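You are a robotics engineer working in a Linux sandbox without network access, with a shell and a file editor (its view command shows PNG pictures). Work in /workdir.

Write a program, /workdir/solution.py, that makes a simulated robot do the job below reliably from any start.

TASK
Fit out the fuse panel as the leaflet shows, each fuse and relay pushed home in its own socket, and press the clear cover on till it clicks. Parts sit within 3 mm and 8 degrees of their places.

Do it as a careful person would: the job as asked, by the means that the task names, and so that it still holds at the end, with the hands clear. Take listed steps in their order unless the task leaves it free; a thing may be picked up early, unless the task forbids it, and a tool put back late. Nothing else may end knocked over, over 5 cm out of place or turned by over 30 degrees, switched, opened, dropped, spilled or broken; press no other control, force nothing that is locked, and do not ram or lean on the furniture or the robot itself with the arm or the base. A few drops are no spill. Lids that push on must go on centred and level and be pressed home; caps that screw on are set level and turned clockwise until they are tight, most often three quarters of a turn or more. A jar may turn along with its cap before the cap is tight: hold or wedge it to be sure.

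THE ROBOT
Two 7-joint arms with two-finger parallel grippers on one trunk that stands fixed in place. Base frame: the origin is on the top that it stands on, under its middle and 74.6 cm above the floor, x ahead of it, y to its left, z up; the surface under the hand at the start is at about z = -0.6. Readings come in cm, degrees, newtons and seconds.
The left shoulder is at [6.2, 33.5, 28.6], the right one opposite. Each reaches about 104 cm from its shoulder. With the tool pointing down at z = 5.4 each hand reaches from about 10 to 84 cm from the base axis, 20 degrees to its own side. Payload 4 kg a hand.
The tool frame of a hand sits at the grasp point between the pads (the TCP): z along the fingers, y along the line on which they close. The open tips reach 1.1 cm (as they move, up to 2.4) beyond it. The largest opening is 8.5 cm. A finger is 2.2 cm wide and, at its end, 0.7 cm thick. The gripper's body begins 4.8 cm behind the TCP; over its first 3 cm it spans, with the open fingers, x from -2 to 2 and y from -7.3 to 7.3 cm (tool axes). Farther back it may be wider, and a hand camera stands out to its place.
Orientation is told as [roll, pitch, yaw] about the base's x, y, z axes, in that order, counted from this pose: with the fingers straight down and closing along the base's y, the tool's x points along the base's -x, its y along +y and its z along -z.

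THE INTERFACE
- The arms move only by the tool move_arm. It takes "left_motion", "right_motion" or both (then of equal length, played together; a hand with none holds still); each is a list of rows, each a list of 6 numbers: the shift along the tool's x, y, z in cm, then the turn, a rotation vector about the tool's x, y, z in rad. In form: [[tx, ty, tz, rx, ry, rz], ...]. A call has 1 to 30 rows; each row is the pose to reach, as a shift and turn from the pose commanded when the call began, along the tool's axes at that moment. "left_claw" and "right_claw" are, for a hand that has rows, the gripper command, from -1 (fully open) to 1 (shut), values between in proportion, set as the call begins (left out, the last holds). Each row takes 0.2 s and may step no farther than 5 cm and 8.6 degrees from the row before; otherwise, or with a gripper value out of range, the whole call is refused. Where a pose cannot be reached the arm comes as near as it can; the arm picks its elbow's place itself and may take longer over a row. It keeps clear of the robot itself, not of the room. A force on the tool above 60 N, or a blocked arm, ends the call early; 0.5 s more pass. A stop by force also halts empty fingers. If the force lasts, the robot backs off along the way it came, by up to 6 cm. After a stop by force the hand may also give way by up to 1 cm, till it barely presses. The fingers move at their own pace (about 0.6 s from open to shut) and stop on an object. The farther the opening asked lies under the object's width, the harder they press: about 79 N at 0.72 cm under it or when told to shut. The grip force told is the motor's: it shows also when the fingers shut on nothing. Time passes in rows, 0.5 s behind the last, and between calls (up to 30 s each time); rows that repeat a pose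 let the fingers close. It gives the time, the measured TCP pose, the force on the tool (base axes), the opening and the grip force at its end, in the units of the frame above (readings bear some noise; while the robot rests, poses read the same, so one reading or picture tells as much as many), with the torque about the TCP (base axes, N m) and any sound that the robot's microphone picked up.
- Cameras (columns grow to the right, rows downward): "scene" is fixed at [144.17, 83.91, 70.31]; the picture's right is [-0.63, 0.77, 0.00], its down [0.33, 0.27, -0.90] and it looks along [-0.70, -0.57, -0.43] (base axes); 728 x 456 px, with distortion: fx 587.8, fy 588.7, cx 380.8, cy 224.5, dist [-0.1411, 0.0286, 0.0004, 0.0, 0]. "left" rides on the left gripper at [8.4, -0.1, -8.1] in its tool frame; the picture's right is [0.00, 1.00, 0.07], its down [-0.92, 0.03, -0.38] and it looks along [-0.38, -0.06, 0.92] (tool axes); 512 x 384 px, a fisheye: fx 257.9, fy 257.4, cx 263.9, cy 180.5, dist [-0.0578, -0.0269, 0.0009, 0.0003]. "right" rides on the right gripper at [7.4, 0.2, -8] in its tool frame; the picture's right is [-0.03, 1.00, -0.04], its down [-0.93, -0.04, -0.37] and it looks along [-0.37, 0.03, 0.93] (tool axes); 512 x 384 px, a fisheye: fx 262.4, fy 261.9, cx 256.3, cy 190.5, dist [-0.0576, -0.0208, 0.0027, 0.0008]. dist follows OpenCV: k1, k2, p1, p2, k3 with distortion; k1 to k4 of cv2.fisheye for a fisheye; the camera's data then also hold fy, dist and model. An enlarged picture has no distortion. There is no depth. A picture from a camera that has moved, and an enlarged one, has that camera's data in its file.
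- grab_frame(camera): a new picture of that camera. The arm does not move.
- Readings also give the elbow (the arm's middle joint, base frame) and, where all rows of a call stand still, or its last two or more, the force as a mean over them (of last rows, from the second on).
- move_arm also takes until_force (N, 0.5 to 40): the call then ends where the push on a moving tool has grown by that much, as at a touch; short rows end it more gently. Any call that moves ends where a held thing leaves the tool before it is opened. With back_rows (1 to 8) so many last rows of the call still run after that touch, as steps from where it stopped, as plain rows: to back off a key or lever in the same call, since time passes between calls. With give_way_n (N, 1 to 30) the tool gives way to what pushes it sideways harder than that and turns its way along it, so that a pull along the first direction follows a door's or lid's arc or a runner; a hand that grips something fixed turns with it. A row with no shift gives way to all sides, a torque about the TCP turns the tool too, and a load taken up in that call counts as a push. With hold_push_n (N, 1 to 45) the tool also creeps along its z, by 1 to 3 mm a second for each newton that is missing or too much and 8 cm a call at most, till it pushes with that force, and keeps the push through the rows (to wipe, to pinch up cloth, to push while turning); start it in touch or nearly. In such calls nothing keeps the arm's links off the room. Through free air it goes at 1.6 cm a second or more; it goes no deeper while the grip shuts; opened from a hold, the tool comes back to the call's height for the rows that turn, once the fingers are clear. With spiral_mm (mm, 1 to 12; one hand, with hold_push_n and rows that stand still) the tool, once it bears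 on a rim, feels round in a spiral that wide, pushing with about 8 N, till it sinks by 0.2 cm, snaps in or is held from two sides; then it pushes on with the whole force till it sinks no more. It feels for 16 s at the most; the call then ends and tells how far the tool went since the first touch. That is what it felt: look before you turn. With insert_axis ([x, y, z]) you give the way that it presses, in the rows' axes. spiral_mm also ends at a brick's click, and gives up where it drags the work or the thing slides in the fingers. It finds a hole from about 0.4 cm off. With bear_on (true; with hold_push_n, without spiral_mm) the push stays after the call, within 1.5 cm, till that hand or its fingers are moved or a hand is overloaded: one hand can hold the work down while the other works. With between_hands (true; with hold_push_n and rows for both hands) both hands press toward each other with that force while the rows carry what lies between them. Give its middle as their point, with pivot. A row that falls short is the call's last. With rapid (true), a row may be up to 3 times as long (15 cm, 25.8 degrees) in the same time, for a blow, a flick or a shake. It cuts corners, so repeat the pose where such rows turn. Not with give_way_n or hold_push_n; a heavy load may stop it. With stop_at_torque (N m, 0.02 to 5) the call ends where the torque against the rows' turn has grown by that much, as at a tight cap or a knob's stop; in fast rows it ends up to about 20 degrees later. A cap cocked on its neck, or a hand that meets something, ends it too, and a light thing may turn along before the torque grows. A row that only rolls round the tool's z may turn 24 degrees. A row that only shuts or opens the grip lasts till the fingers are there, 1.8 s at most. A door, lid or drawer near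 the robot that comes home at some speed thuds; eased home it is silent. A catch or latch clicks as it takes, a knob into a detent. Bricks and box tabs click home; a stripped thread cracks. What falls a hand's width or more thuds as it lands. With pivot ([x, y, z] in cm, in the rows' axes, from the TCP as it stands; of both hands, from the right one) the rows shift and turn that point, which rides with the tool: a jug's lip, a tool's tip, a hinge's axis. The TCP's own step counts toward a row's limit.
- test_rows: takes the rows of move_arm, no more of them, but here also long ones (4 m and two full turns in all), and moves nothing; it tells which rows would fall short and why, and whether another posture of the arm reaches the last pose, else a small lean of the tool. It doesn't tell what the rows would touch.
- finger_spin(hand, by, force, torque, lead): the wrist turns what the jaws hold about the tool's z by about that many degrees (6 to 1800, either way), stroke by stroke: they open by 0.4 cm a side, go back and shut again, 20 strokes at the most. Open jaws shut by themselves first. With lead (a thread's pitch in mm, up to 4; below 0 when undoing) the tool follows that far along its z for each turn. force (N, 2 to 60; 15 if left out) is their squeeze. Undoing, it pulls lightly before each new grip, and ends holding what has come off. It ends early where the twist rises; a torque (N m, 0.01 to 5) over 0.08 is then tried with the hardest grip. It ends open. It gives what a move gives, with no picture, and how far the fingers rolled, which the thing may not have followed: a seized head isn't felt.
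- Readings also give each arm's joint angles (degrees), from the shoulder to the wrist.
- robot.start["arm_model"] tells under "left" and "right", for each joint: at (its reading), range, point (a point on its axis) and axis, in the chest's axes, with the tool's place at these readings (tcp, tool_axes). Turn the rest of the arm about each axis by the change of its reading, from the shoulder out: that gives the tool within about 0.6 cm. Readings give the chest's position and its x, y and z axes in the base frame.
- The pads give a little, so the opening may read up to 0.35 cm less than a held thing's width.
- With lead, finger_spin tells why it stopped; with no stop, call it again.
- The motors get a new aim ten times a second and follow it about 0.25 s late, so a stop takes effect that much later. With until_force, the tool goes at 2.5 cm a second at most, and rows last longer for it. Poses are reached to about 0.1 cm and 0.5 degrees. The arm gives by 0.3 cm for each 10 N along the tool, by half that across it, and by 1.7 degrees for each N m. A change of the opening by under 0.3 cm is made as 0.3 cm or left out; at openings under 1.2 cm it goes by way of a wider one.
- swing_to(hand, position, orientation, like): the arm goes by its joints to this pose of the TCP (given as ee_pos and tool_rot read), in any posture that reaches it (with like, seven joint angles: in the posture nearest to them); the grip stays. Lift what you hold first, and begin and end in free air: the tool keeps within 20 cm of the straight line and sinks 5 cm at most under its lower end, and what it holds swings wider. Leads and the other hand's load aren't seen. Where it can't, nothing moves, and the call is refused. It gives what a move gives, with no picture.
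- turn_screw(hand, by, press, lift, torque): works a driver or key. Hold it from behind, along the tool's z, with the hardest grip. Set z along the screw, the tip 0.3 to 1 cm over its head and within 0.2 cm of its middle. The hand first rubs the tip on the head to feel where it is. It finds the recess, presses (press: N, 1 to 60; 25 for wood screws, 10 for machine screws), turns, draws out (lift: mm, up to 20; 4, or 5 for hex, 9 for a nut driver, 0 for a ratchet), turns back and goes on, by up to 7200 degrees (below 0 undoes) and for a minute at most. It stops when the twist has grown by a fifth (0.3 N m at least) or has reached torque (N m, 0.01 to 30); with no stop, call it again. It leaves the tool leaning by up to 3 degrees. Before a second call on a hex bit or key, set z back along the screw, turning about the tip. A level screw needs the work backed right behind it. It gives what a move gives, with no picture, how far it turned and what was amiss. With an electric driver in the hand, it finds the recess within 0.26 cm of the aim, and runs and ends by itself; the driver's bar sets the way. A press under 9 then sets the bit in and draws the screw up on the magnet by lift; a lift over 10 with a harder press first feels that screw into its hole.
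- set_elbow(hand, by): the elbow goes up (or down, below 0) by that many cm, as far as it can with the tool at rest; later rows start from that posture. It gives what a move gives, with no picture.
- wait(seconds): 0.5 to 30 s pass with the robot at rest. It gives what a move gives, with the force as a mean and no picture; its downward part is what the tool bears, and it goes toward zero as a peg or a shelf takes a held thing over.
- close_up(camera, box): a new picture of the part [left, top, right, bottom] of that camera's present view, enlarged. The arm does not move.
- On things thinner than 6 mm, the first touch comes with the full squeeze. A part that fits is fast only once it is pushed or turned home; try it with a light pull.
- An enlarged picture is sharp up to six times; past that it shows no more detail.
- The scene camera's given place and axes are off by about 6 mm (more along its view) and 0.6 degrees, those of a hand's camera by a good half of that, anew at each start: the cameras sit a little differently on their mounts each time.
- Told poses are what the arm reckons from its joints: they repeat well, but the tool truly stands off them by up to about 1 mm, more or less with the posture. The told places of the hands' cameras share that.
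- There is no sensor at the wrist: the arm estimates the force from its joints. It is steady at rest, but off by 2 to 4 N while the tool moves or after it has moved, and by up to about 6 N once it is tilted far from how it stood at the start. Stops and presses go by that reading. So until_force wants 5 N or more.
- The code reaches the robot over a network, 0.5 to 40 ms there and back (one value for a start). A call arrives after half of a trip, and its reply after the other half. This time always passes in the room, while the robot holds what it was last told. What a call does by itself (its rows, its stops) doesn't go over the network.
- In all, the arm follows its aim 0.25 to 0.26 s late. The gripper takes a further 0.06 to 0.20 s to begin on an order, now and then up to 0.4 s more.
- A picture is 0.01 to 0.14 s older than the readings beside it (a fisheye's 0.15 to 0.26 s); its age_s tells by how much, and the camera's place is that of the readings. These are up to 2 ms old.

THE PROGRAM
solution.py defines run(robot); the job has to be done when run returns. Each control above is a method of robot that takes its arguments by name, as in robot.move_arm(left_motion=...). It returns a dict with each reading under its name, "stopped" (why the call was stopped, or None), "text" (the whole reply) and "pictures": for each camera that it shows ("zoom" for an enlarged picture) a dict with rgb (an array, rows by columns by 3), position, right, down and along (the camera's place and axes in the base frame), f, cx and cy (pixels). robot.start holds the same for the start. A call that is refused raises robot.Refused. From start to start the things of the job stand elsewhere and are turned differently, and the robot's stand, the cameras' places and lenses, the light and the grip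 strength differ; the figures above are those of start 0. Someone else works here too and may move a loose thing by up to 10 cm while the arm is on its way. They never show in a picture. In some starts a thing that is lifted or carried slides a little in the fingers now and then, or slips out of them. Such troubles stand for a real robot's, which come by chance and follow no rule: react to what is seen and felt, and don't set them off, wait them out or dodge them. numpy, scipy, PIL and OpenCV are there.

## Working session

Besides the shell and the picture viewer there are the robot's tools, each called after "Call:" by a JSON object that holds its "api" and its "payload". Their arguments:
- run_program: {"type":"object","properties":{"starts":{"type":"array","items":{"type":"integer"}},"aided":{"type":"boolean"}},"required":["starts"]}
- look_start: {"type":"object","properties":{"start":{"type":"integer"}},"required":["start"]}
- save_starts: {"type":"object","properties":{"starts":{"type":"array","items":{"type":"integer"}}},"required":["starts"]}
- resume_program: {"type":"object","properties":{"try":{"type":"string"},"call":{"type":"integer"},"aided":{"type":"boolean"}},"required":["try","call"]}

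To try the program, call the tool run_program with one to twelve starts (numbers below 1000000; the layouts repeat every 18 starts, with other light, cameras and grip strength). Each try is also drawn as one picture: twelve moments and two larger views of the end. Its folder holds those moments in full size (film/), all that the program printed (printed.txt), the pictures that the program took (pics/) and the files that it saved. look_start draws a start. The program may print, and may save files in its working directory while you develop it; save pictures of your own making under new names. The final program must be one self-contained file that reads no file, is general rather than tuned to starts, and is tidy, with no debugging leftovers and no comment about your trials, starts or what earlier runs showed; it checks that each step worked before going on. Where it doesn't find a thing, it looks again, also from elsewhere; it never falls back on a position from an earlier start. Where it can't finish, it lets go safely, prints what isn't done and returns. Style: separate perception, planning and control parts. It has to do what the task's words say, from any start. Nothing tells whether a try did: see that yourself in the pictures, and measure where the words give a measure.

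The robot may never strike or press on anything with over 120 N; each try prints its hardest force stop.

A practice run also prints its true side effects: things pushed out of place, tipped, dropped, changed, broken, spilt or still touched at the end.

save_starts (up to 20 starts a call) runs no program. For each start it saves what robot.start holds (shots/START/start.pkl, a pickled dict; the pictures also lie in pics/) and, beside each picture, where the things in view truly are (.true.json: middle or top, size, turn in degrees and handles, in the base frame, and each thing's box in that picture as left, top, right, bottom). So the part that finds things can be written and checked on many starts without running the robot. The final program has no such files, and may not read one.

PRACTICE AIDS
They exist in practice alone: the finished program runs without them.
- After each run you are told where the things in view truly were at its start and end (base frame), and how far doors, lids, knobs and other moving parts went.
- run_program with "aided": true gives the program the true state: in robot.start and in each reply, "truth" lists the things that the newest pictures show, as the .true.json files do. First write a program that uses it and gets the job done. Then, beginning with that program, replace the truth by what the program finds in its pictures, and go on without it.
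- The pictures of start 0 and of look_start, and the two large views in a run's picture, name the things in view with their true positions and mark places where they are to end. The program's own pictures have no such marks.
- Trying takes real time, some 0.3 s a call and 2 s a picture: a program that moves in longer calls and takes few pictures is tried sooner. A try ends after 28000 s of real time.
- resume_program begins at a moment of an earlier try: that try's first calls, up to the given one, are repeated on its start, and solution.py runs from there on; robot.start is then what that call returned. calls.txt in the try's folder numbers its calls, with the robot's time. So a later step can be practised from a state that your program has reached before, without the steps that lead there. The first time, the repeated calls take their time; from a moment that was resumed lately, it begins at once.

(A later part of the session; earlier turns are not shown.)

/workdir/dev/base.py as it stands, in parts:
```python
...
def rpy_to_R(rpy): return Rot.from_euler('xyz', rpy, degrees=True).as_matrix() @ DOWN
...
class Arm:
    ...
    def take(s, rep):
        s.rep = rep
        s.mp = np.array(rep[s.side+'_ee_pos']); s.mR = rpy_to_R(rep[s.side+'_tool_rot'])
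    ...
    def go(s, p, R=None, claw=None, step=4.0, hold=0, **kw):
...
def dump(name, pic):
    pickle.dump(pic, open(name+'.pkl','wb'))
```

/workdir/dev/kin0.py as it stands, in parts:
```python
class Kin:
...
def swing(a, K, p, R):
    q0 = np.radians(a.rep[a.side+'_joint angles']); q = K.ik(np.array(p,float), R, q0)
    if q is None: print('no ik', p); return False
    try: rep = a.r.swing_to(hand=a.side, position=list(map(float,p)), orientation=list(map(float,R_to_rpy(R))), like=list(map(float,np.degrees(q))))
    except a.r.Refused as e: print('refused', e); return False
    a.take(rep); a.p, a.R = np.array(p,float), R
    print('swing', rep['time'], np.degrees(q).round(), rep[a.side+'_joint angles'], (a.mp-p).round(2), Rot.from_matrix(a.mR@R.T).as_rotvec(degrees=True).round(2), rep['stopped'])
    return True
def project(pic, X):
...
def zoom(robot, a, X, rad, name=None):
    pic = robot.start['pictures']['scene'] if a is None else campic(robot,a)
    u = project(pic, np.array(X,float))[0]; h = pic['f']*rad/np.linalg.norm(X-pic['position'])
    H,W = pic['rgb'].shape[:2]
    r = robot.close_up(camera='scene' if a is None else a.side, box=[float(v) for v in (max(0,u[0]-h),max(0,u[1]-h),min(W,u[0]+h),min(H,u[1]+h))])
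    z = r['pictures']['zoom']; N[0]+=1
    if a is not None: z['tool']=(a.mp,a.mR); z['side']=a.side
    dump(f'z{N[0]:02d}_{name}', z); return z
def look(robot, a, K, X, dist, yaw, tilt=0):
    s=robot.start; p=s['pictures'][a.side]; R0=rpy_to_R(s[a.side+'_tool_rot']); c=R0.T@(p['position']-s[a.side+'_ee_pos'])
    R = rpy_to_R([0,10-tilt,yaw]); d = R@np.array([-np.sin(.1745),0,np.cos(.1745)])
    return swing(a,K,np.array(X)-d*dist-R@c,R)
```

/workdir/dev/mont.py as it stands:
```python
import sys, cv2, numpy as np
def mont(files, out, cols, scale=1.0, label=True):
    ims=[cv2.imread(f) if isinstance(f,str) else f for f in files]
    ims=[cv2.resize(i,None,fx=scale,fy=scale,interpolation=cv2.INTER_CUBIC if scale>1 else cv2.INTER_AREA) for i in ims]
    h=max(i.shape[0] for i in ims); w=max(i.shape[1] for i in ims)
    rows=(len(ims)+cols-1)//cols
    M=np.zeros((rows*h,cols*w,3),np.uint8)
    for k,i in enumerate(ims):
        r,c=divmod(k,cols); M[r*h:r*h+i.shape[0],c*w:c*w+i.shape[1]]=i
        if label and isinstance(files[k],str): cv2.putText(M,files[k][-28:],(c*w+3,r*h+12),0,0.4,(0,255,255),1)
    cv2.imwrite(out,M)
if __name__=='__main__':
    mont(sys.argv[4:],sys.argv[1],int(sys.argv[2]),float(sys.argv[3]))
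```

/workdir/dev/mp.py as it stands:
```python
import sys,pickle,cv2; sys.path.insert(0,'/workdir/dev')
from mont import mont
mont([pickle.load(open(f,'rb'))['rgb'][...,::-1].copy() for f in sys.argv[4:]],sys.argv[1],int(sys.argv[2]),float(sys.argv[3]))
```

View /workdir/pics/m1.png

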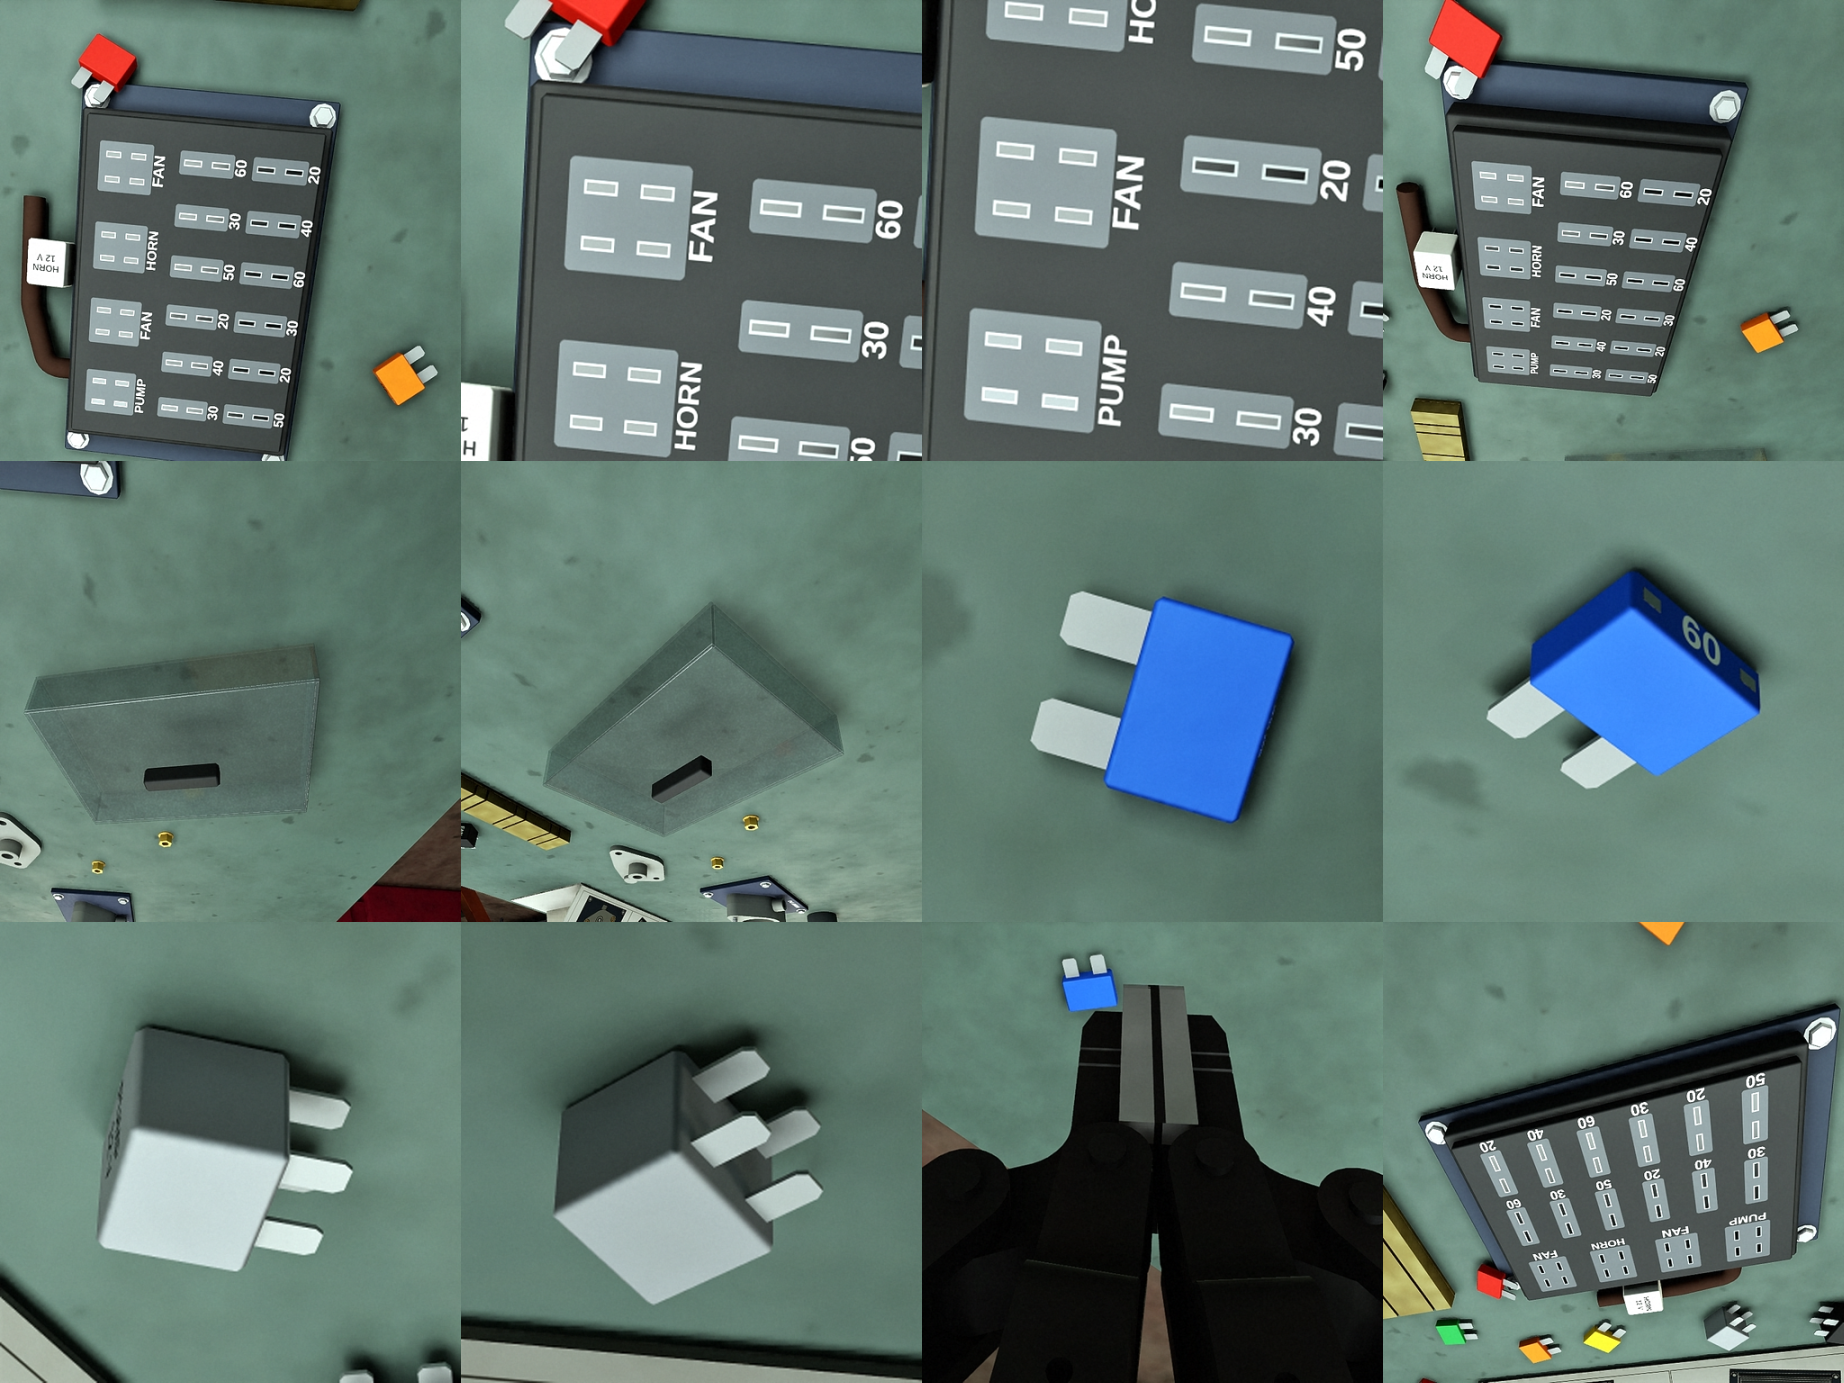

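View /workdir/pics/m2.png

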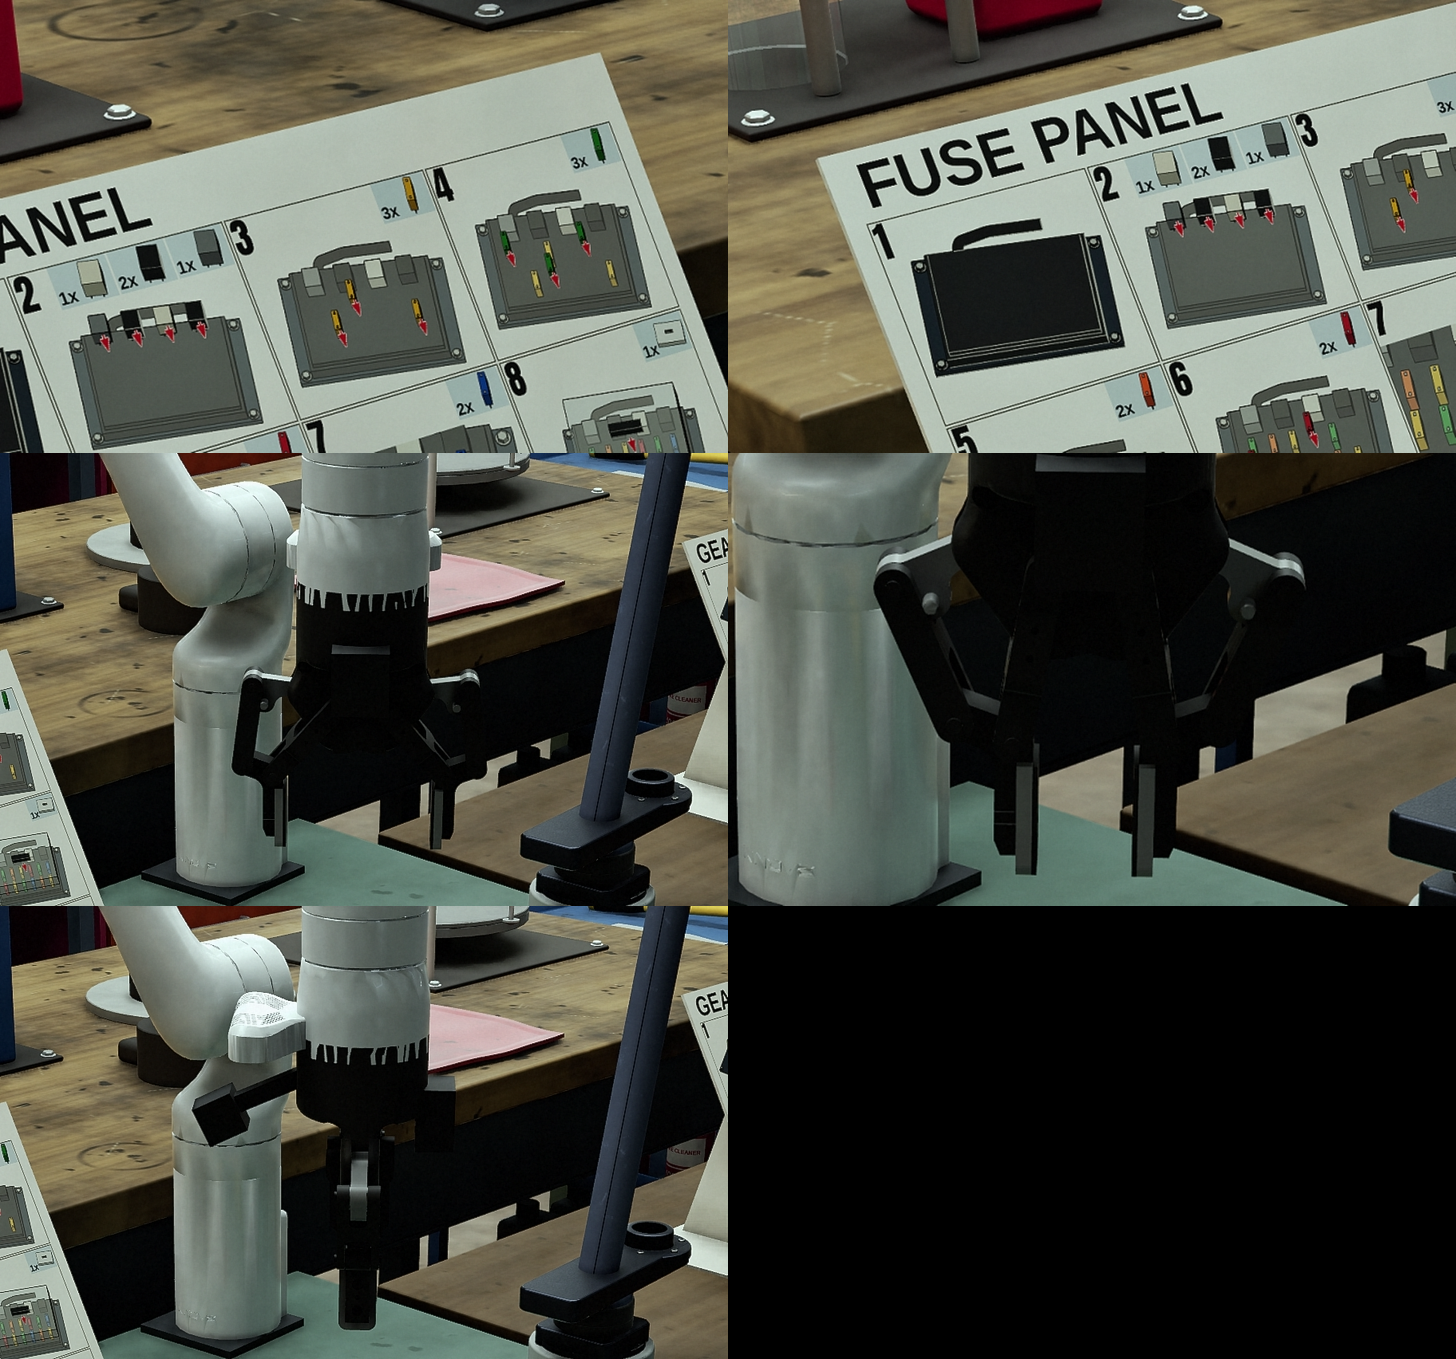

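```bash
cd /workdir; cat > dev/t1.py <<'E'
exec(open('dev/base.py').read()); exec(open('dev/kin0.py').read())
import glob
from scipy.optimize import least_squares
from scipy import ndimage as ndi
np.set_printoptions(precision=3,suppress=True,linewidth=200)
V=[pickle.load(open(f,'rb')) for f in sorted(glob.glob('runs/003_start0/z*panel*.pkl'))]
def ortho(p,c,yaw,w,h,res):
    X,Y=np.meshgrid(np.arange(-w,w,res),np.arange(h,-h,-res)); a=np.radians(yaw)
    P=np.stack([c[0]+X*np.cos(a)-Y*np.sin(a),c[1]+X*np.sin(a)+Y*np.cos(a),X*0+c[2]],-1)
    u=project(p,P.reshape(-1,3)).reshape(*X.shape,2).astype(np.float32)
    return cv2.remap(p['rgb'],u[...,0],u[...,1],cv2.INTER_LINEAR),P
yaw=184.5
o,P=ortho(V[0],[52,0,1.9],yaw,12,9,.03)
g=cv2.GaussianBlur(o.mean(2),(0,0),1); m=ndi.binary_fill_holes((g<100))&(g>100); m=ndi.binary_fill_holes(m); m=cv2.morphologyEx(m.astype(np.uint8),cv2.MORPH_OPEN,np.ones((25,25)))
n,l,st,ce=cv2.connectedComponentsWithStats(m)
pads=[(P[int(c[1]),int(c[0])],s[2]*.015,s[3]*.015) for s,c in zip(st[1:],ce[1:]) if 2.4<s[3]*.03<3]
print(len(pads))
a=np.radians(yaw); ex=np.array([np.cos(a),np.sin(a),0]); ey=np.array([-np.sin(a),np.cos(a),0])
def meas(p,c,hw,hh,rng):
    g=p['rgb'].astype(float).mean(2); t=np.arange(-rng,rng+.001,.01); out=[]
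    for nrm,tan,d,l in((ex,ey,hw,hh),(-ex,ey,hw,hh),(ey,ex,hh,hw),(-ey,ex,hh,hw)):
        Q=c+nrm*(d+t[:,None,None])+tan*np.linspace(-l+.2,l-.2,20)[None,:,None]
        u=project(p,Q.reshape(-1,3))
        if u.min()<1 or u.max()>510: return None
        pr=ndi.map_coordinates(g,u.T[::-1],order=1).reshape(len(t),-1).mean(1)
        dd=-ndi.gaussian_filter1d(pr,2,order=1); k=np.clip(dd.argmax(),1,len(t)-2)
        out.append(t[k]+.01*.5*(dd[k-1]-dd[k+1])/(dd[k-1]-2*dd[k]+dd[k+1]))
    return c+ex*(out[0]-out[1])/2+ey*(out[2]-out[3])/2, hw+(out[0]+out[1])/2, hh+(out[2]+out[3])/2
def corr(p,x):
    q=dict(p); M=np.array([p['right'],p['down'],p['along']]).T
    q['position']=p['position']+M@x[:3]; M=M@Rot.from_rotvec(x[3:6]/57.3).as_matrix(); q['right'],q['down'],q['along']=M.T
    q['cx']=p['cx']+x[6]; q['cy']=p['cy']+x[6]; q['f']=p['f']*(1+x[7]/100); return q
x=np.r_[np.zeros(8),1.9,np.array([p[0][:2] for p in pads]).ravel()]
for it in range(4):
    obs=[]; C=np.c_[x[9:].reshape(-1,2),np.full(len(pads),x[8])]; sz=[]
    o0,_=ortho(corr(V[0],x),[*C.mean(0)[:2],x[8]],yaw,7.5,5,.03)
    for i,p in enumerate(V):
        q=corr(p,x); sh=np.zeros(3)
        if it==0 and i>4:
            o1,_=ortho(q,[*C.mean(0)[:2],x[8]],yaw,8.7,6.2,.03); r=cv2.matchTemplate(o1,o0,cv2.TM_CCOEFF_NORMED); _,_,_,lc=cv2.minMaxLoc(r); sh=ex*(lc[0]*.03-1.2)-ey*(lc[1]*.03-1.2)
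        for k,(c,hw,hh) in enumerate(pads):
            r=meas(q,C[k]+sh,hw,hh,.12)
            if r is not None: obs.append((i,k,project(q,r[0])[0])); sz.append(r[1:])
    I=np.array([o[0] for o in obs]);Kk=np.array([o[1] for o in obs]);U=np.array([o[2] for o in obs])
    def res(x):
        C=np.c_[x[9:].reshape(-1,2),np.full(len(pads),x[8])]
        return np.concatenate([(project(corr(p,x),C[Kk[I==i]])-U[I==i]).ravel()/p['f']*30 for i,p in enumerate(V)]+[x[:8]*.01])
    x=least_squares(res,x,loss='soft_l1',f_scale=.02).x; print(x[:9],res(x).std())
r=res(x)[:-8].reshape(-1,2)
for i in range(len(V)): print(i,r[I==i].mean(0),r[I==i].std(0))
sz=np.array(sz); print(np.median(sz[sz[:,0]<.9],0),np.median(sz[sz[:,0]>.9],0))
C=np.c_[x[9:].reshape(-1,2),np.full(len(pads),x[8])]; print(C.mean(0)); print(np.c_[(C-C.mean(0))@ex,(C-C.mean(0))@ey].T)
pickle.dump((x,C),open('dev/cal0.pkl','wb'))
o,P=ortho(corr(V[0],x),C.mean(0),yaw,11,10,.02)
for k in range(-10,11):
    cv2.line(o,(550+50*k,0),(550+50*k,8 if k%5 else 20),(255,255,0)); cv2.line(o,(0,500+50*k),(8 if k%5 else 20,500+50*k),(255,255,0))
o2=np.vstack([ortho(corr(V[j],x),C[np.argmax((C-C.mean(0))@(ex-ey))],yaw,1.25,2.5,.005)[0] for j in (2,)])
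cv2.imwrite('pics/m1.png',np.hstack([o,o2])[...,::-1])
E
python3 dev/t1.py
```

```text
0/workdir/dev/t1.py:36: RuntimeWarning: Mean of empty slice.
  o0,_=ortho(corr(V[0],x),[*C.mean(0)[:2],x[8]],yaw,7.5,5,.03)
numpy/_core/_methods.py:136: RuntimeWarning: invalid value encountered in divide
  ret = um.true_divide(
/workdir/dev/t1.py:40: RuntimeWarning: Mean of empty slice.
  o1,_=ortho(q,[*C.mean(0)[:2],x[8]],yaw,8.7,6.2,.03); r=cv2.matchTemplate(o1,o0,cv2.TM_CCOEFF_NORMED); _,_,_,lc=cv2.minMaxLoc(r); sh=ex*(lc[0]*.03-1.2)-ey*(lc[1]*.03-1.2)
Traceback (most recent call last):
  File "/workdir/dev/t1.py", line 48, in <module>
    x=least_squares(res,x,loss='soft_l1',f_scale=.02).x; print(x[:9],res(x).std())
      ~~~~~~~~~~~~~^^^^^^^^^^^^^^^^^^^^^^^^^^^^^^^^^^
  File "/workdir/dev/t1.py", line 47, in res
    return np.concatenate([(project(corr(p,x),C[Kk[I==i]])-U[I==i]).ravel()/p['f']*30 for i,p in enumerate(V)]+[x[:8]*.01])
                                              ~^^^^^^^^^^
IndexError: arrays used as indices must be of integer (or boolean) type
```

View /workdir/pics/m1.png

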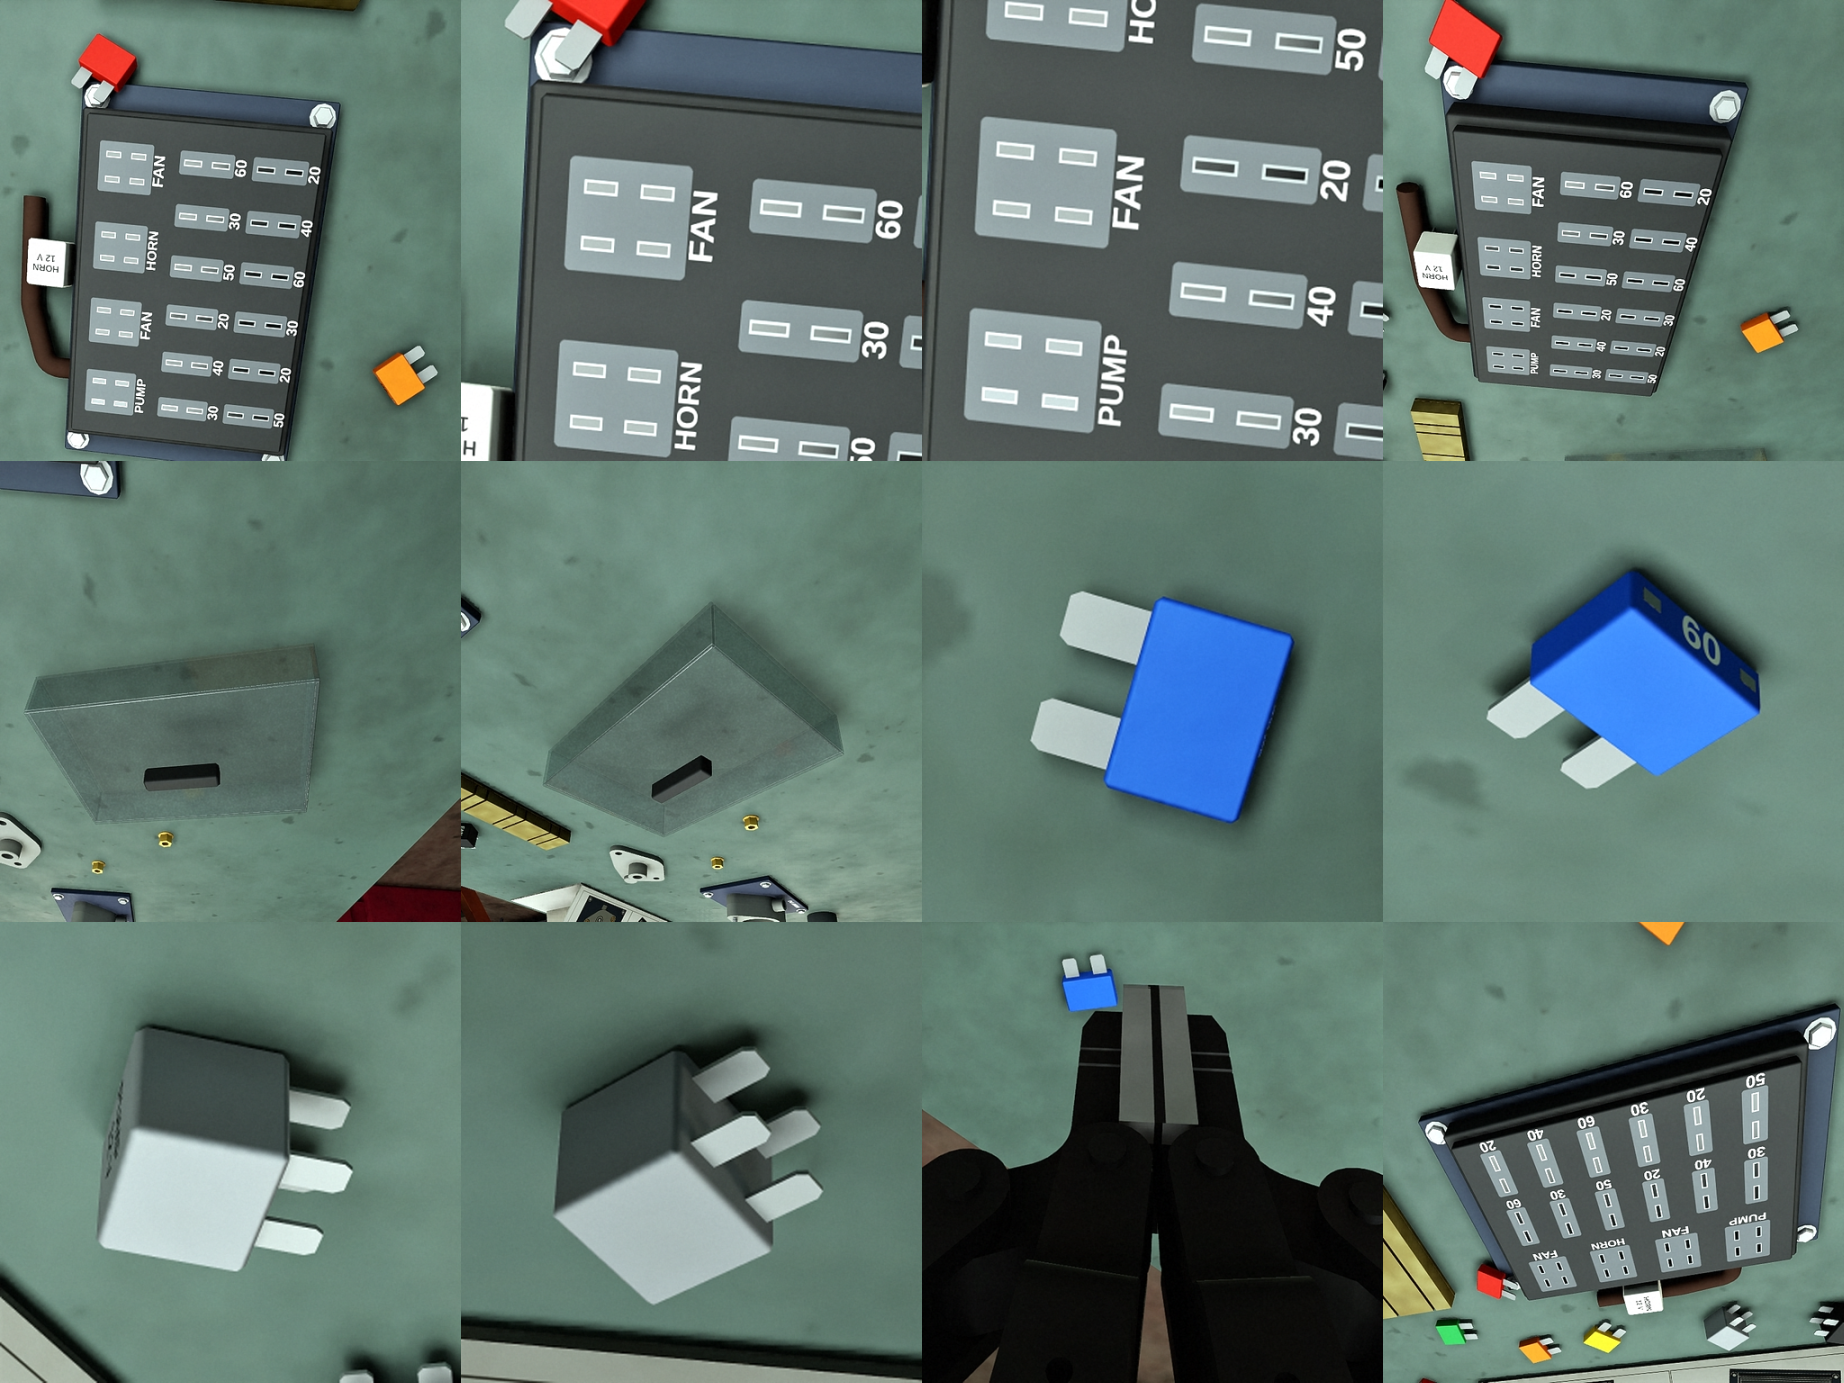

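```bash
cd /workdir; sed -i 's/^print(len(pads))/print(len(pads), (st[1:,2:4]*.03).T)/; s/if 2.4<s\[3\]\*.03<3\]/if 2.2<s[3]*.03<3.6]/' dev/t1.py; python3 dev/t1.py 2>&1 | tail -32
```

```text
numpy/_core/fromnumeric.py:3860: RuntimeWarning: Mean of empty slice.
  return _methods._mean(a, axis=axis, dtype=dtype,
numpy/_core/_methods.py:136: RuntimeWarning: invalid value encountered in divide
  ret = um.true_divide(
12 [[2.94 2.94 2.97 1.02 2.94 1.53 1.53 1.53 1.53 1.53 1.56 1.5  1.5  1.53 1.53 1.53 1.53 0.96]
 [3.75 3.69 3.63 1.14 3.66 3.09 3.09 3.06 3.09 3.09 3.09 3.06 3.06 3.06 3.06 3.06 3.06 1.2 ]]
[-0.573  1.336 -2.771  0.417  0.387 -1.069 -1.153 -4.492  2.866] 0.04895889578806917
[-0.736  1.119 -2.414  0.238  0.945 -1.615 -0.646 -3.564  2.785] 0.042942893753512075
[-0.732  1.207 -3.304  0.142  0.678 -1.041 -0.771 -3.21   2.803] 0.025472687385976845
[-0.477  1.321 -4.218  0.113 -0.119  0.131 -0.638 -2.721  2.845] 0.024356510685976152
0 [-0.011  0.003] [0.01  0.033]
1 [-0.006 -0.005] [0.001 0.006]
2 [ 0.022 -0.   ] [0.001 0.031]
3 [-0.014  0.016] [0.009 0.012]
4 [-0.009  0.021] [0.006 0.028]
5 [ 0.004 -0.008] [0.013 0.014]
6 [0.026 0.013] [0.021 0.013]
7 [-0.01 -0.03] [0.018 0.016]
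8 [-0.009 -0.013] [0.011 0.028]
9 [0.006 0.031] [0.008 0.019]
10 [ 0.002 -0.007] [0.029 0.019]
[0.765 1.564] [nan nan]
[54.078  0.579  2.845]
[[-7.564 -4.394 -1.181  1.969  5.191  8.375 -8.377 -5.183 -1.974  1.198  4.397  7.543]
 [ 3.672  3.116  2.566  2.016  1.461  0.911 -0.908 -1.464 -2.009 -2.562 -3.124 -3.675]]
```

```bash
cd /workdir; sed -i 's/^yaw=184.5/yaw=174.65/; s/1\.9/3.2/g; s/np.ones((25,25))/np.ones((35,35))/; s/if 2.2<s\[3\]\*.03<3.6\]/if 2.2<s[3]*.03<3.9]\npads=[(c+np.array([-np.sin(np.radians(yaw)),np.cos(np.radians(yaw)),0])*(hh-1.42),hw,1.42) for c,hw,hh in pads]/' dev/t1.py; python3 dev/t1.py 2>&1 | tail -32
```

```text
16 [[2.61 2.61 2.61 2.61 1.23 1.23 1.23 1.26 1.23 1.26 1.23 1.23 1.23 1.23 1.23 1.2 ]
 [3.39 3.42 3.39 2.97 2.94 2.94 2.94 2.94 2.94 2.91 2.91 2.91 2.94 2.91 2.91 2.91]]
[-0.407  1.139 -2.297  0.453  0.022 -0.262 -0.987 -3.691  2.846] 0.05136891555896954
[-0.511  1.196 -2.822  0.321  0.156 -0.501 -1.305 -3.836  2.88 ] 0.02959725866106611
[-0.541  1.173 -3.112  0.297  0.181 -0.482 -1.542 -2.958  2.89 ] 0.028736760363559627
[-0.538  1.251 -3.374  0.245  0.116 -0.438 -1.457 -3.558  2.904] 0.02606918932912678
0 [-0.012 -0.013] [0.009 0.019]
1 [ 0.011 -0.028] [0.006 0.018]
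2 [ 0.024 -0.017] [0.003 0.006]
3 [0.004 0.015] [0.011 0.035]
4 [ 0.006 -0.006] [0.006 0.011]
5 [-0.  0.] [0.015 0.032]
6 [-0.015  0.038] [0.023 0.021]
7 [ 0.018 -0.01 ] [0.026 0.012]
8 [-0.023 -0.003] [0.013 0.017]
9 [0.014 0.021] [0.019 0.029]
10 [0.016 0.005] [0.018 0.027]
[0.68  1.427] [1.354 1.457]
[53.889 -1.156  2.904]
[[ 7.18  -7.461 -2.501  2.332  7.951 -7.953 -4.768 -1.585  1.603  4.775 -1.516  1.655  4.835  8.022 -7.884 -4.687]
 [ 5.792  5.594  5.687  5.688  0.476  0.295  0.328  0.364  0.399  0.436 -4.195 -4.162 -4.122 -4.088 -4.263 -4.228]]
```

```bash
cd /workdir; python3 - <<'E'
s=open('dev/t1.py').read()
s=s.replace("def ortho","V+= [pickle.load(open('runs/002_start0/panel.pkl','rb')), pickle.load(open('shots/0/start.pkl','rb'))['pictures']['left']]\ndef ortho",1)
s=s.replace("x[:8]*.01","x[:8]*[.01,.01,.01,.01,.01,.01,1,1]").replace("yaw=174.65","yaw=175.3").replace(",hw,1.42)",",hw,1.45)").replace("hh-1.42","hh-1.45")
s=s.replace("r=meas(q,C[k]+sh,hw,hh,.12)","sc=np.ptp(C@ex)/np.ptp(np.array([p_[0] for p_ in pads])@ex); r=meas(q,C[k]+sh,hw*sc,hh*sc,.2)").replace("g=p['rgb'].astype(float).mean(2);","g=np.minimum(p['rgb'].astype(float).mean(2),135);").replace("range(4):","range(6):")
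open('dev/t1.py','w').write(s)
E
python3 dev/t1.py 2>&1 | tail -32
```

```text
16 [[2.61 2.61 2.61 2.61 1.26 1.23 1.23 1.23 1.23 1.23 1.23 1.2  1.23 1.23 1.23 1.23]
 [3.42 3.39 2.97 3.39 2.94 2.94 2.94 2.94 2.94 2.94 2.91 2.91 2.91 2.91 2.94 2.91]]
[-0.546  0.316 -1.326 -0.257  0.744 -0.76  -0.007 -0.007  2.725] 0.055051202038899225
[-0.607  0.309 -1.352 -0.279  0.833 -0.676 -0.008 -0.006  2.721] 0.05032000103359887
[-0.607  0.31  -1.352 -0.278  0.834 -0.678 -0.008 -0.006  2.721] 0.05036379667155217
[-0.607  0.31  -1.352 -0.278  0.833 -0.678 -0.008 -0.006  2.721] 0.05036351014719364
[-0.607  0.31  -1.352 -0.278  0.833 -0.678 -0.008 -0.006  2.721] 0.05036354991989025
[-0.607  0.31  -1.352 -0.278  0.833 -0.678 -0.008 -0.006  2.721] 0.05036353812513532
0 [ 0.008 -0.007] [0.003 0.007]
1 [-0.024 -0.039] [0.001 0.003]
2 [-0.013 -0.02 ] [0.002 0.   ]
3 [-0.017 -0.038] [0.002 0.004]
4 [-0.021 -0.037] [0.001 0.002]
5 [ 0.032 -0.007] [0.009 0.009]
6 [-0.056  0.133] [0.022 0.016]
7 [ 0.005 -0.   ] [0.008 0.008]
8 [-0.009 -0.023] [0.007 0.006]
9 [0.024 0.118] [0.016 0.008]
10 [ 0.095 -0.012] [0.02  0.019]
11 [-0.041  0.   ] [0.015 0.004]
12 [-0.018  0.007] [0.026 0.012]
[0.643 1.555] [1.37  1.558]
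[53.749 -0.979  2.721]
[[-6.704 -2.264  2.186  6.619 -7.243 -4.35  -1.454  1.447  4.34   7.236 -7.193 -4.314 -1.421  1.476  4.371  7.269]
 [ 4.969  5.01   5.05   5.085  0.339  0.363  0.385  0.411  0.435  0.456 -3.804 -3.785 -3.765 -3.74  -3.719 -3.692]]
```

```bash
cd /workdir; cat >> dev/kin0.py <<'E'
def claw(w): return 1-2*w/8.5
def tilted(heading, theta, cam_up=True):
    """fingers point down and towards heading by theta"""
    d=np.array([np.cos(np.radians(heading)),np.sin(np.radians(heading)),0]); t=np.radians(theta); Z=np.array([0,0,1.])
    z=-np.cos(t)*Z+np.sin(t)*d; x=(np.cos(t)*d+np.sin(t)*Z)*(1 if cam_up else -1)
    return np.array([x,np.cross(z,x),z]).T
def show(a,tag=''):
    r=a.rep; s=a.side
    print(tag,r['time'],r[s+'_ee_pos'],r[s+'_tool_rot'],'F',r[s+'_force'],'op',r[s+'_opening'],r[s+'_finger_force'],r['stopped'],[l for l in r['text'].split('\n') if not l.startswith(('left_','right_','chest','time','left joints','right joints'))])
E
cat > dev/e3.py <<'E'
def run(robot):
    L = Arm(robot,'left'); Rr = Arm(robot,'right'); KL=Kin(robot.start,'left'); KR=Kin(robot.start,'right')
    Rr.go([25,-40,40])
    P=np.array([53.7,-.5,2.7])
    for y in (-4.5,4.5): zoom(robot,L,L.mp+L.mR@[0,y,-.5],2.5,'open')
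    L.go(L.p,claw=claw(3),hold=4); show(L); zoom(robot,L,L.mp+L.mR@[0,0,1],2.8,'mid')
    for p in ([54,0,14],[50,-6,7],[58,6,7],[56,0,25]):
        L.go(p,rpy_to_R([0,0,0]),hold=2); zoom(robot,L,P,10,'panel')
    for yaw,tilt,d in ((0,35,22),(90,0,22),(180,0,22),(180,25,30),(250,35,22)):
        if look(robot,L,KL,P,d,yaw,tilt):
            zoom(robot,L,P,10,'early'); L.take(robot.wait(seconds=.5)); zoom(robot,L,P,10,'panel')
    K=np.array([29,2,.9])
    for yaw,tilt in ((180,0),(180,40)):
        if look(robot,L,KL,K,26,yaw,tilt): L.take(robot.wait(seconds=.5)); zoom(robot,L,K,10,'rack'); zoom(robot,L,K+[3,6,0],3,'rackz')
    R=tilted(-105,45); d=np.array([np.cos(np.radians(-105)),np.sin(np.radians(-105)),0])
    c1=np.array([39.6,15.6,-.5])-d*.9
    p=c1-R@[-1.1,0,2.35]
    swing(L,KL,p+[0,0,8],R); L.go(p+[0,0,1],claw=claw(4)); show(L)
    L.go(p-[0,0,.5],step=.1,until_force=6); show(L,'touch')
    L.go(L.mp+[0,0,.1],R,hold=1); show(L); zoom(robot,L,L.mp+L.mR@[0,0,2],3,'pre')
    L.go(L.p,claw=claw(2.5),hold=4); show(L); zoom(robot,L,L.mp+L.mR@[0,0,2],3,'soft')
    L.go(L.p+[0,0,10],claw=1,hold=1); show(L); zoom(robot,L,L.mp+L.mR@[0,0,2],3,'held')
    swing(L,KL,[33,4,8],tilted(0,-45)); L.take(robot.wait(seconds=.5)); show(L); zoom(robot,L,L.mp+L.mR@[0,0,2],4,'held')
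    print([t for t in robot.grab_frame(camera='scene')['truth'] if 'sixty' in t['name']])
E
cat dev/base.py dev/kin0.py dev/e3.py > solution.py
```

```text
(no output)
```

Call:
{"api": "run_program", "payload": {"starts": [0], "aided": true}}

```text
start 0: the program ran to its end; ended at 73 s after 54 calls; force stops 0; side effects: panel fuse is still touched; picture: runs/004_start0/film.png
truly, at the start (base frame, cm): fifty amp blade fuse middle [41.0, -7.1, 0.4], turned 175.0 degrees; twenty amp blade fuse middle [46.9, -16.7, -0.2], turned 38.0 degrees; thirty amp blade fuse middle [34.1, -12.1, -0.2], turned 167.0 degrees; sixty amp blade fuse middle [38.8, 23.2, -0.2], turned 137.0 degrees; forty amp blade fuse middle [58.9, 12.5, -0.2], turned 127.0 degrees; twenty amp blade fuse middle [16.0, 8.4, -0.2], turned -143.0 degrees; thirty amp blade fuse middle [17.1, -1.4, -0.2], turned -173.0 degrees; forty amp blade fuse middle [40.5, -16.8, -0.2], turned 6.0 degrees; twenty amp blade fuse middle [20.2, -9.7, -0.2], turned 76.0 degrees; fifty amp blade fuse middle [25.8, -20.5, -0.2], turned -54.0 degrees; thirty amp blade fuse middle [11.6, 0.5, -0.2], turned -28.0 degrees; sixty amp blade fuse middle [39.6, 15.6, -0.2], turned -105.0 degrees; pump relay middle [57.7, -17.6, 0.5], turned 36.0 degrees; fan relay middle [80.4, -24.5, 0.5], turned -41.0 degrees; horn relay middle [52.0, -10.2, 1.1], turned -96.0 degrees; fan relay middle [65.9, -19.9, 0.5], turned 150.0 degrees
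truly, at the end (base frame, cm): fifty amp blade fuse middle [41.0, -7.1, 0.4], turned 175.0 degrees; twenty amp blade fuse middle [46.9, -16.7, -0.2], turned 38.0 degrees; thirty amp blade fuse middle [34.1, -12.1, -0.2], turned 167.0 degrees; sixty amp blade fuse middle [38.8, 23.2, -0.2], turned 137.0 degrees; forty amp blade fuse middle [58.9, 12.5, -0.2], turned 127.0 degrees; twenty amp blade fuse middle [16.0, 8.4, -0.2], turned -143.0 degrees; thirty amp blade fuse middle [17.1, -1.4, -0.2], turned -173.0 degrees; forty amp blade fuse middle [40.5, -16.8, -0.2], turned 6.0 degrees; twenty amp blade fuse middle [20.2, -9.7, -0.2], turned 76.0 degrees; fifty amp blade fuse middle [25.8, -20.5, -0.2], turned -54.0 degrees; thirty amp blade fuse middle [11.6, 0.5, -0.2], turned -28.0 degrees; sixty amp blade fuse middle [31.0, 4.0, 6.2], turned 0.0 degrees; pump relay middle [57.7, -17.6, 0.5], turned 36.0 degrees; fan relay middle [80.4, -24.5, 0.5], turned -41.0 degrees; horn relay middle [52.0, -10.2, 1.1], turned -96.0 degrees; fan relay middle [65.9, -19.9, 0.5], turned 150.0 degrees
 3.7 [45.14, 8.59, 32.52] [0.0, 0.0, 0.0] F [0.0, -0.3, 0.0] op 2.96 0.0 None []
swing 13.8 [ 36.  33. -14.  96.  40.  41. 105.] [35.2, 32.6, -15.0, 96.1, 41.2, 41.6, 104.1] [-0.05  0.   -0.02] [-0.18 -0.    0.12] None
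swing 18.0 [20. 37. -7. 84. -6. 55. 68.] [19.8, 37.1, -6.8, 84.6, -6.4, 54.3, 68.4] [ 0.01  0.04 -0.01] [-0.3 -0.   0.1] None
swing 25.9 [ 39.  34.  -7.  91.  14.  49. -53.] [39.8, 33.7, -5.7, 91.0, 13.6, 49.2, -52.6] [-0.03 -0.02 -0.05] [ 0.2   0.1  -0.07] None
swing 30.7 [ 29.  60.  -8.  23.  -2. 110. -34.] [28.1, 59.7, -10.5, 23.0, 0.8, 110.2, -34.1] [-0.01  0.01 -0.06] [ 0.1  -0.1  -0.13] None
swing 35.0 [ 15.  43. -10.  74. -21.  63. -83.] [15.6, 43.1, -8.6, 74.8, -21.6, 63.2, -82.0] [-0.03  0.05 -0.04] [-0.16 -0.14  0.18] None
swing 38.8 [ 56.  15. -18. 119.  20.  46. -87.] [56.3, 14.8, -17.7, 118.5, 19.8, 46.2, -87.2] [-0.06 -0.01  0.05] [ 0.  -0.1  0.2] None
swing 43.1 [ 27.  41. -14.  80.  -9.  83. -37.] [27.1, 40.8, -14.3, 80.4, -9.4, 83.2, -36.9] [ 0.06 -0.    0.02] [ 0.  -0.1  0. ] None
swing 54.0 [-19.  42. -16. 115. -42.  50. 145.] [-19.5, 42.1, -16.6, 115.1, -41.2, 50.1, 144.5] [-0.03 -0.01  0.  ] [0.13 0.11 0.06] None
 54.9 [40.01, 17.35, 2.9] [0.3, 45.1, 75.2] F [-1.6, 0.3, 0.4] op 3.99 0.1 None []
touch 58.5 [40.04, 17.35, 1.72] [0.2, 44.9, 75.2] F [-0.9, -1.1, 1.7] op 3.99 0.2 stopped in row 15 (left hand): the force on the tool changed by as much as was asked; the commanded pose now lies on the row's line, as far along as the tool got ["stopped in row 15 (left hand): the force on the tool changed by as much as was asked; the commanded pose now lies on the row's line, as far along as the tool got"]
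 59.4 [40.05, 17.33, 1.81] [-0.4, 45.2, 74.8] F [-1.8, -1.0, 0.7] op 3.99 0.2 None []
 61.1 [40.06, 17.33, 1.82] [-0.4, 45.2, 74.8] F [-1.7, -1.1, 1.0] op 2.81 19.0 None []
 62.5 [40.03, 17.34, 11.88] [-0.3, 45.2, 74.8] F [-1.2, -0.1, 0.2] op 2.81 73.5 None []
swing 72.0 [ 28.  56.  -5.  80. -18.  85. -24.] [28.1, 56.1, -4.8, 79.4, -18.0, 84.7, -23.8] [ 0.02 -0.02 -0.05] [ 0.14 -0.   -0.24] None
 73.0 [33.02, 3.98, 7.97] [-0.2, -44.9, 179.9] F [1.8, 0.8, 1.9] op 2.81 73.5 None []
[{'name': 'sixty amp blade fuse', 'centre': [38.8, 23.2, -0.2], 'size': [0.8, 2.8, 3.3], 'yaw': 137.0, 'tilt': 90, 'foot_top_z': [-0.6, 0.2]}, {'name': 'sixty amp blade fuse', 'centre': [31.0, 4.0, 6.2], 'size': [0.8, 2.8, 3.3], 'yaw': 0.0, 'tilt': 0, 'foot_top_z': [4.5, 7.8]}]
```

```bash
cd /workdir; d=$(ls -d runs/* | tail -1); tail -1 $d/calls.txt; python3 dev/mp.py pics/m1.png 4 0.8 $d/z*{open,mid,rack,rackz,pre,soft,held}.pkl
```

```text
54 73.1 s grab_frame
```

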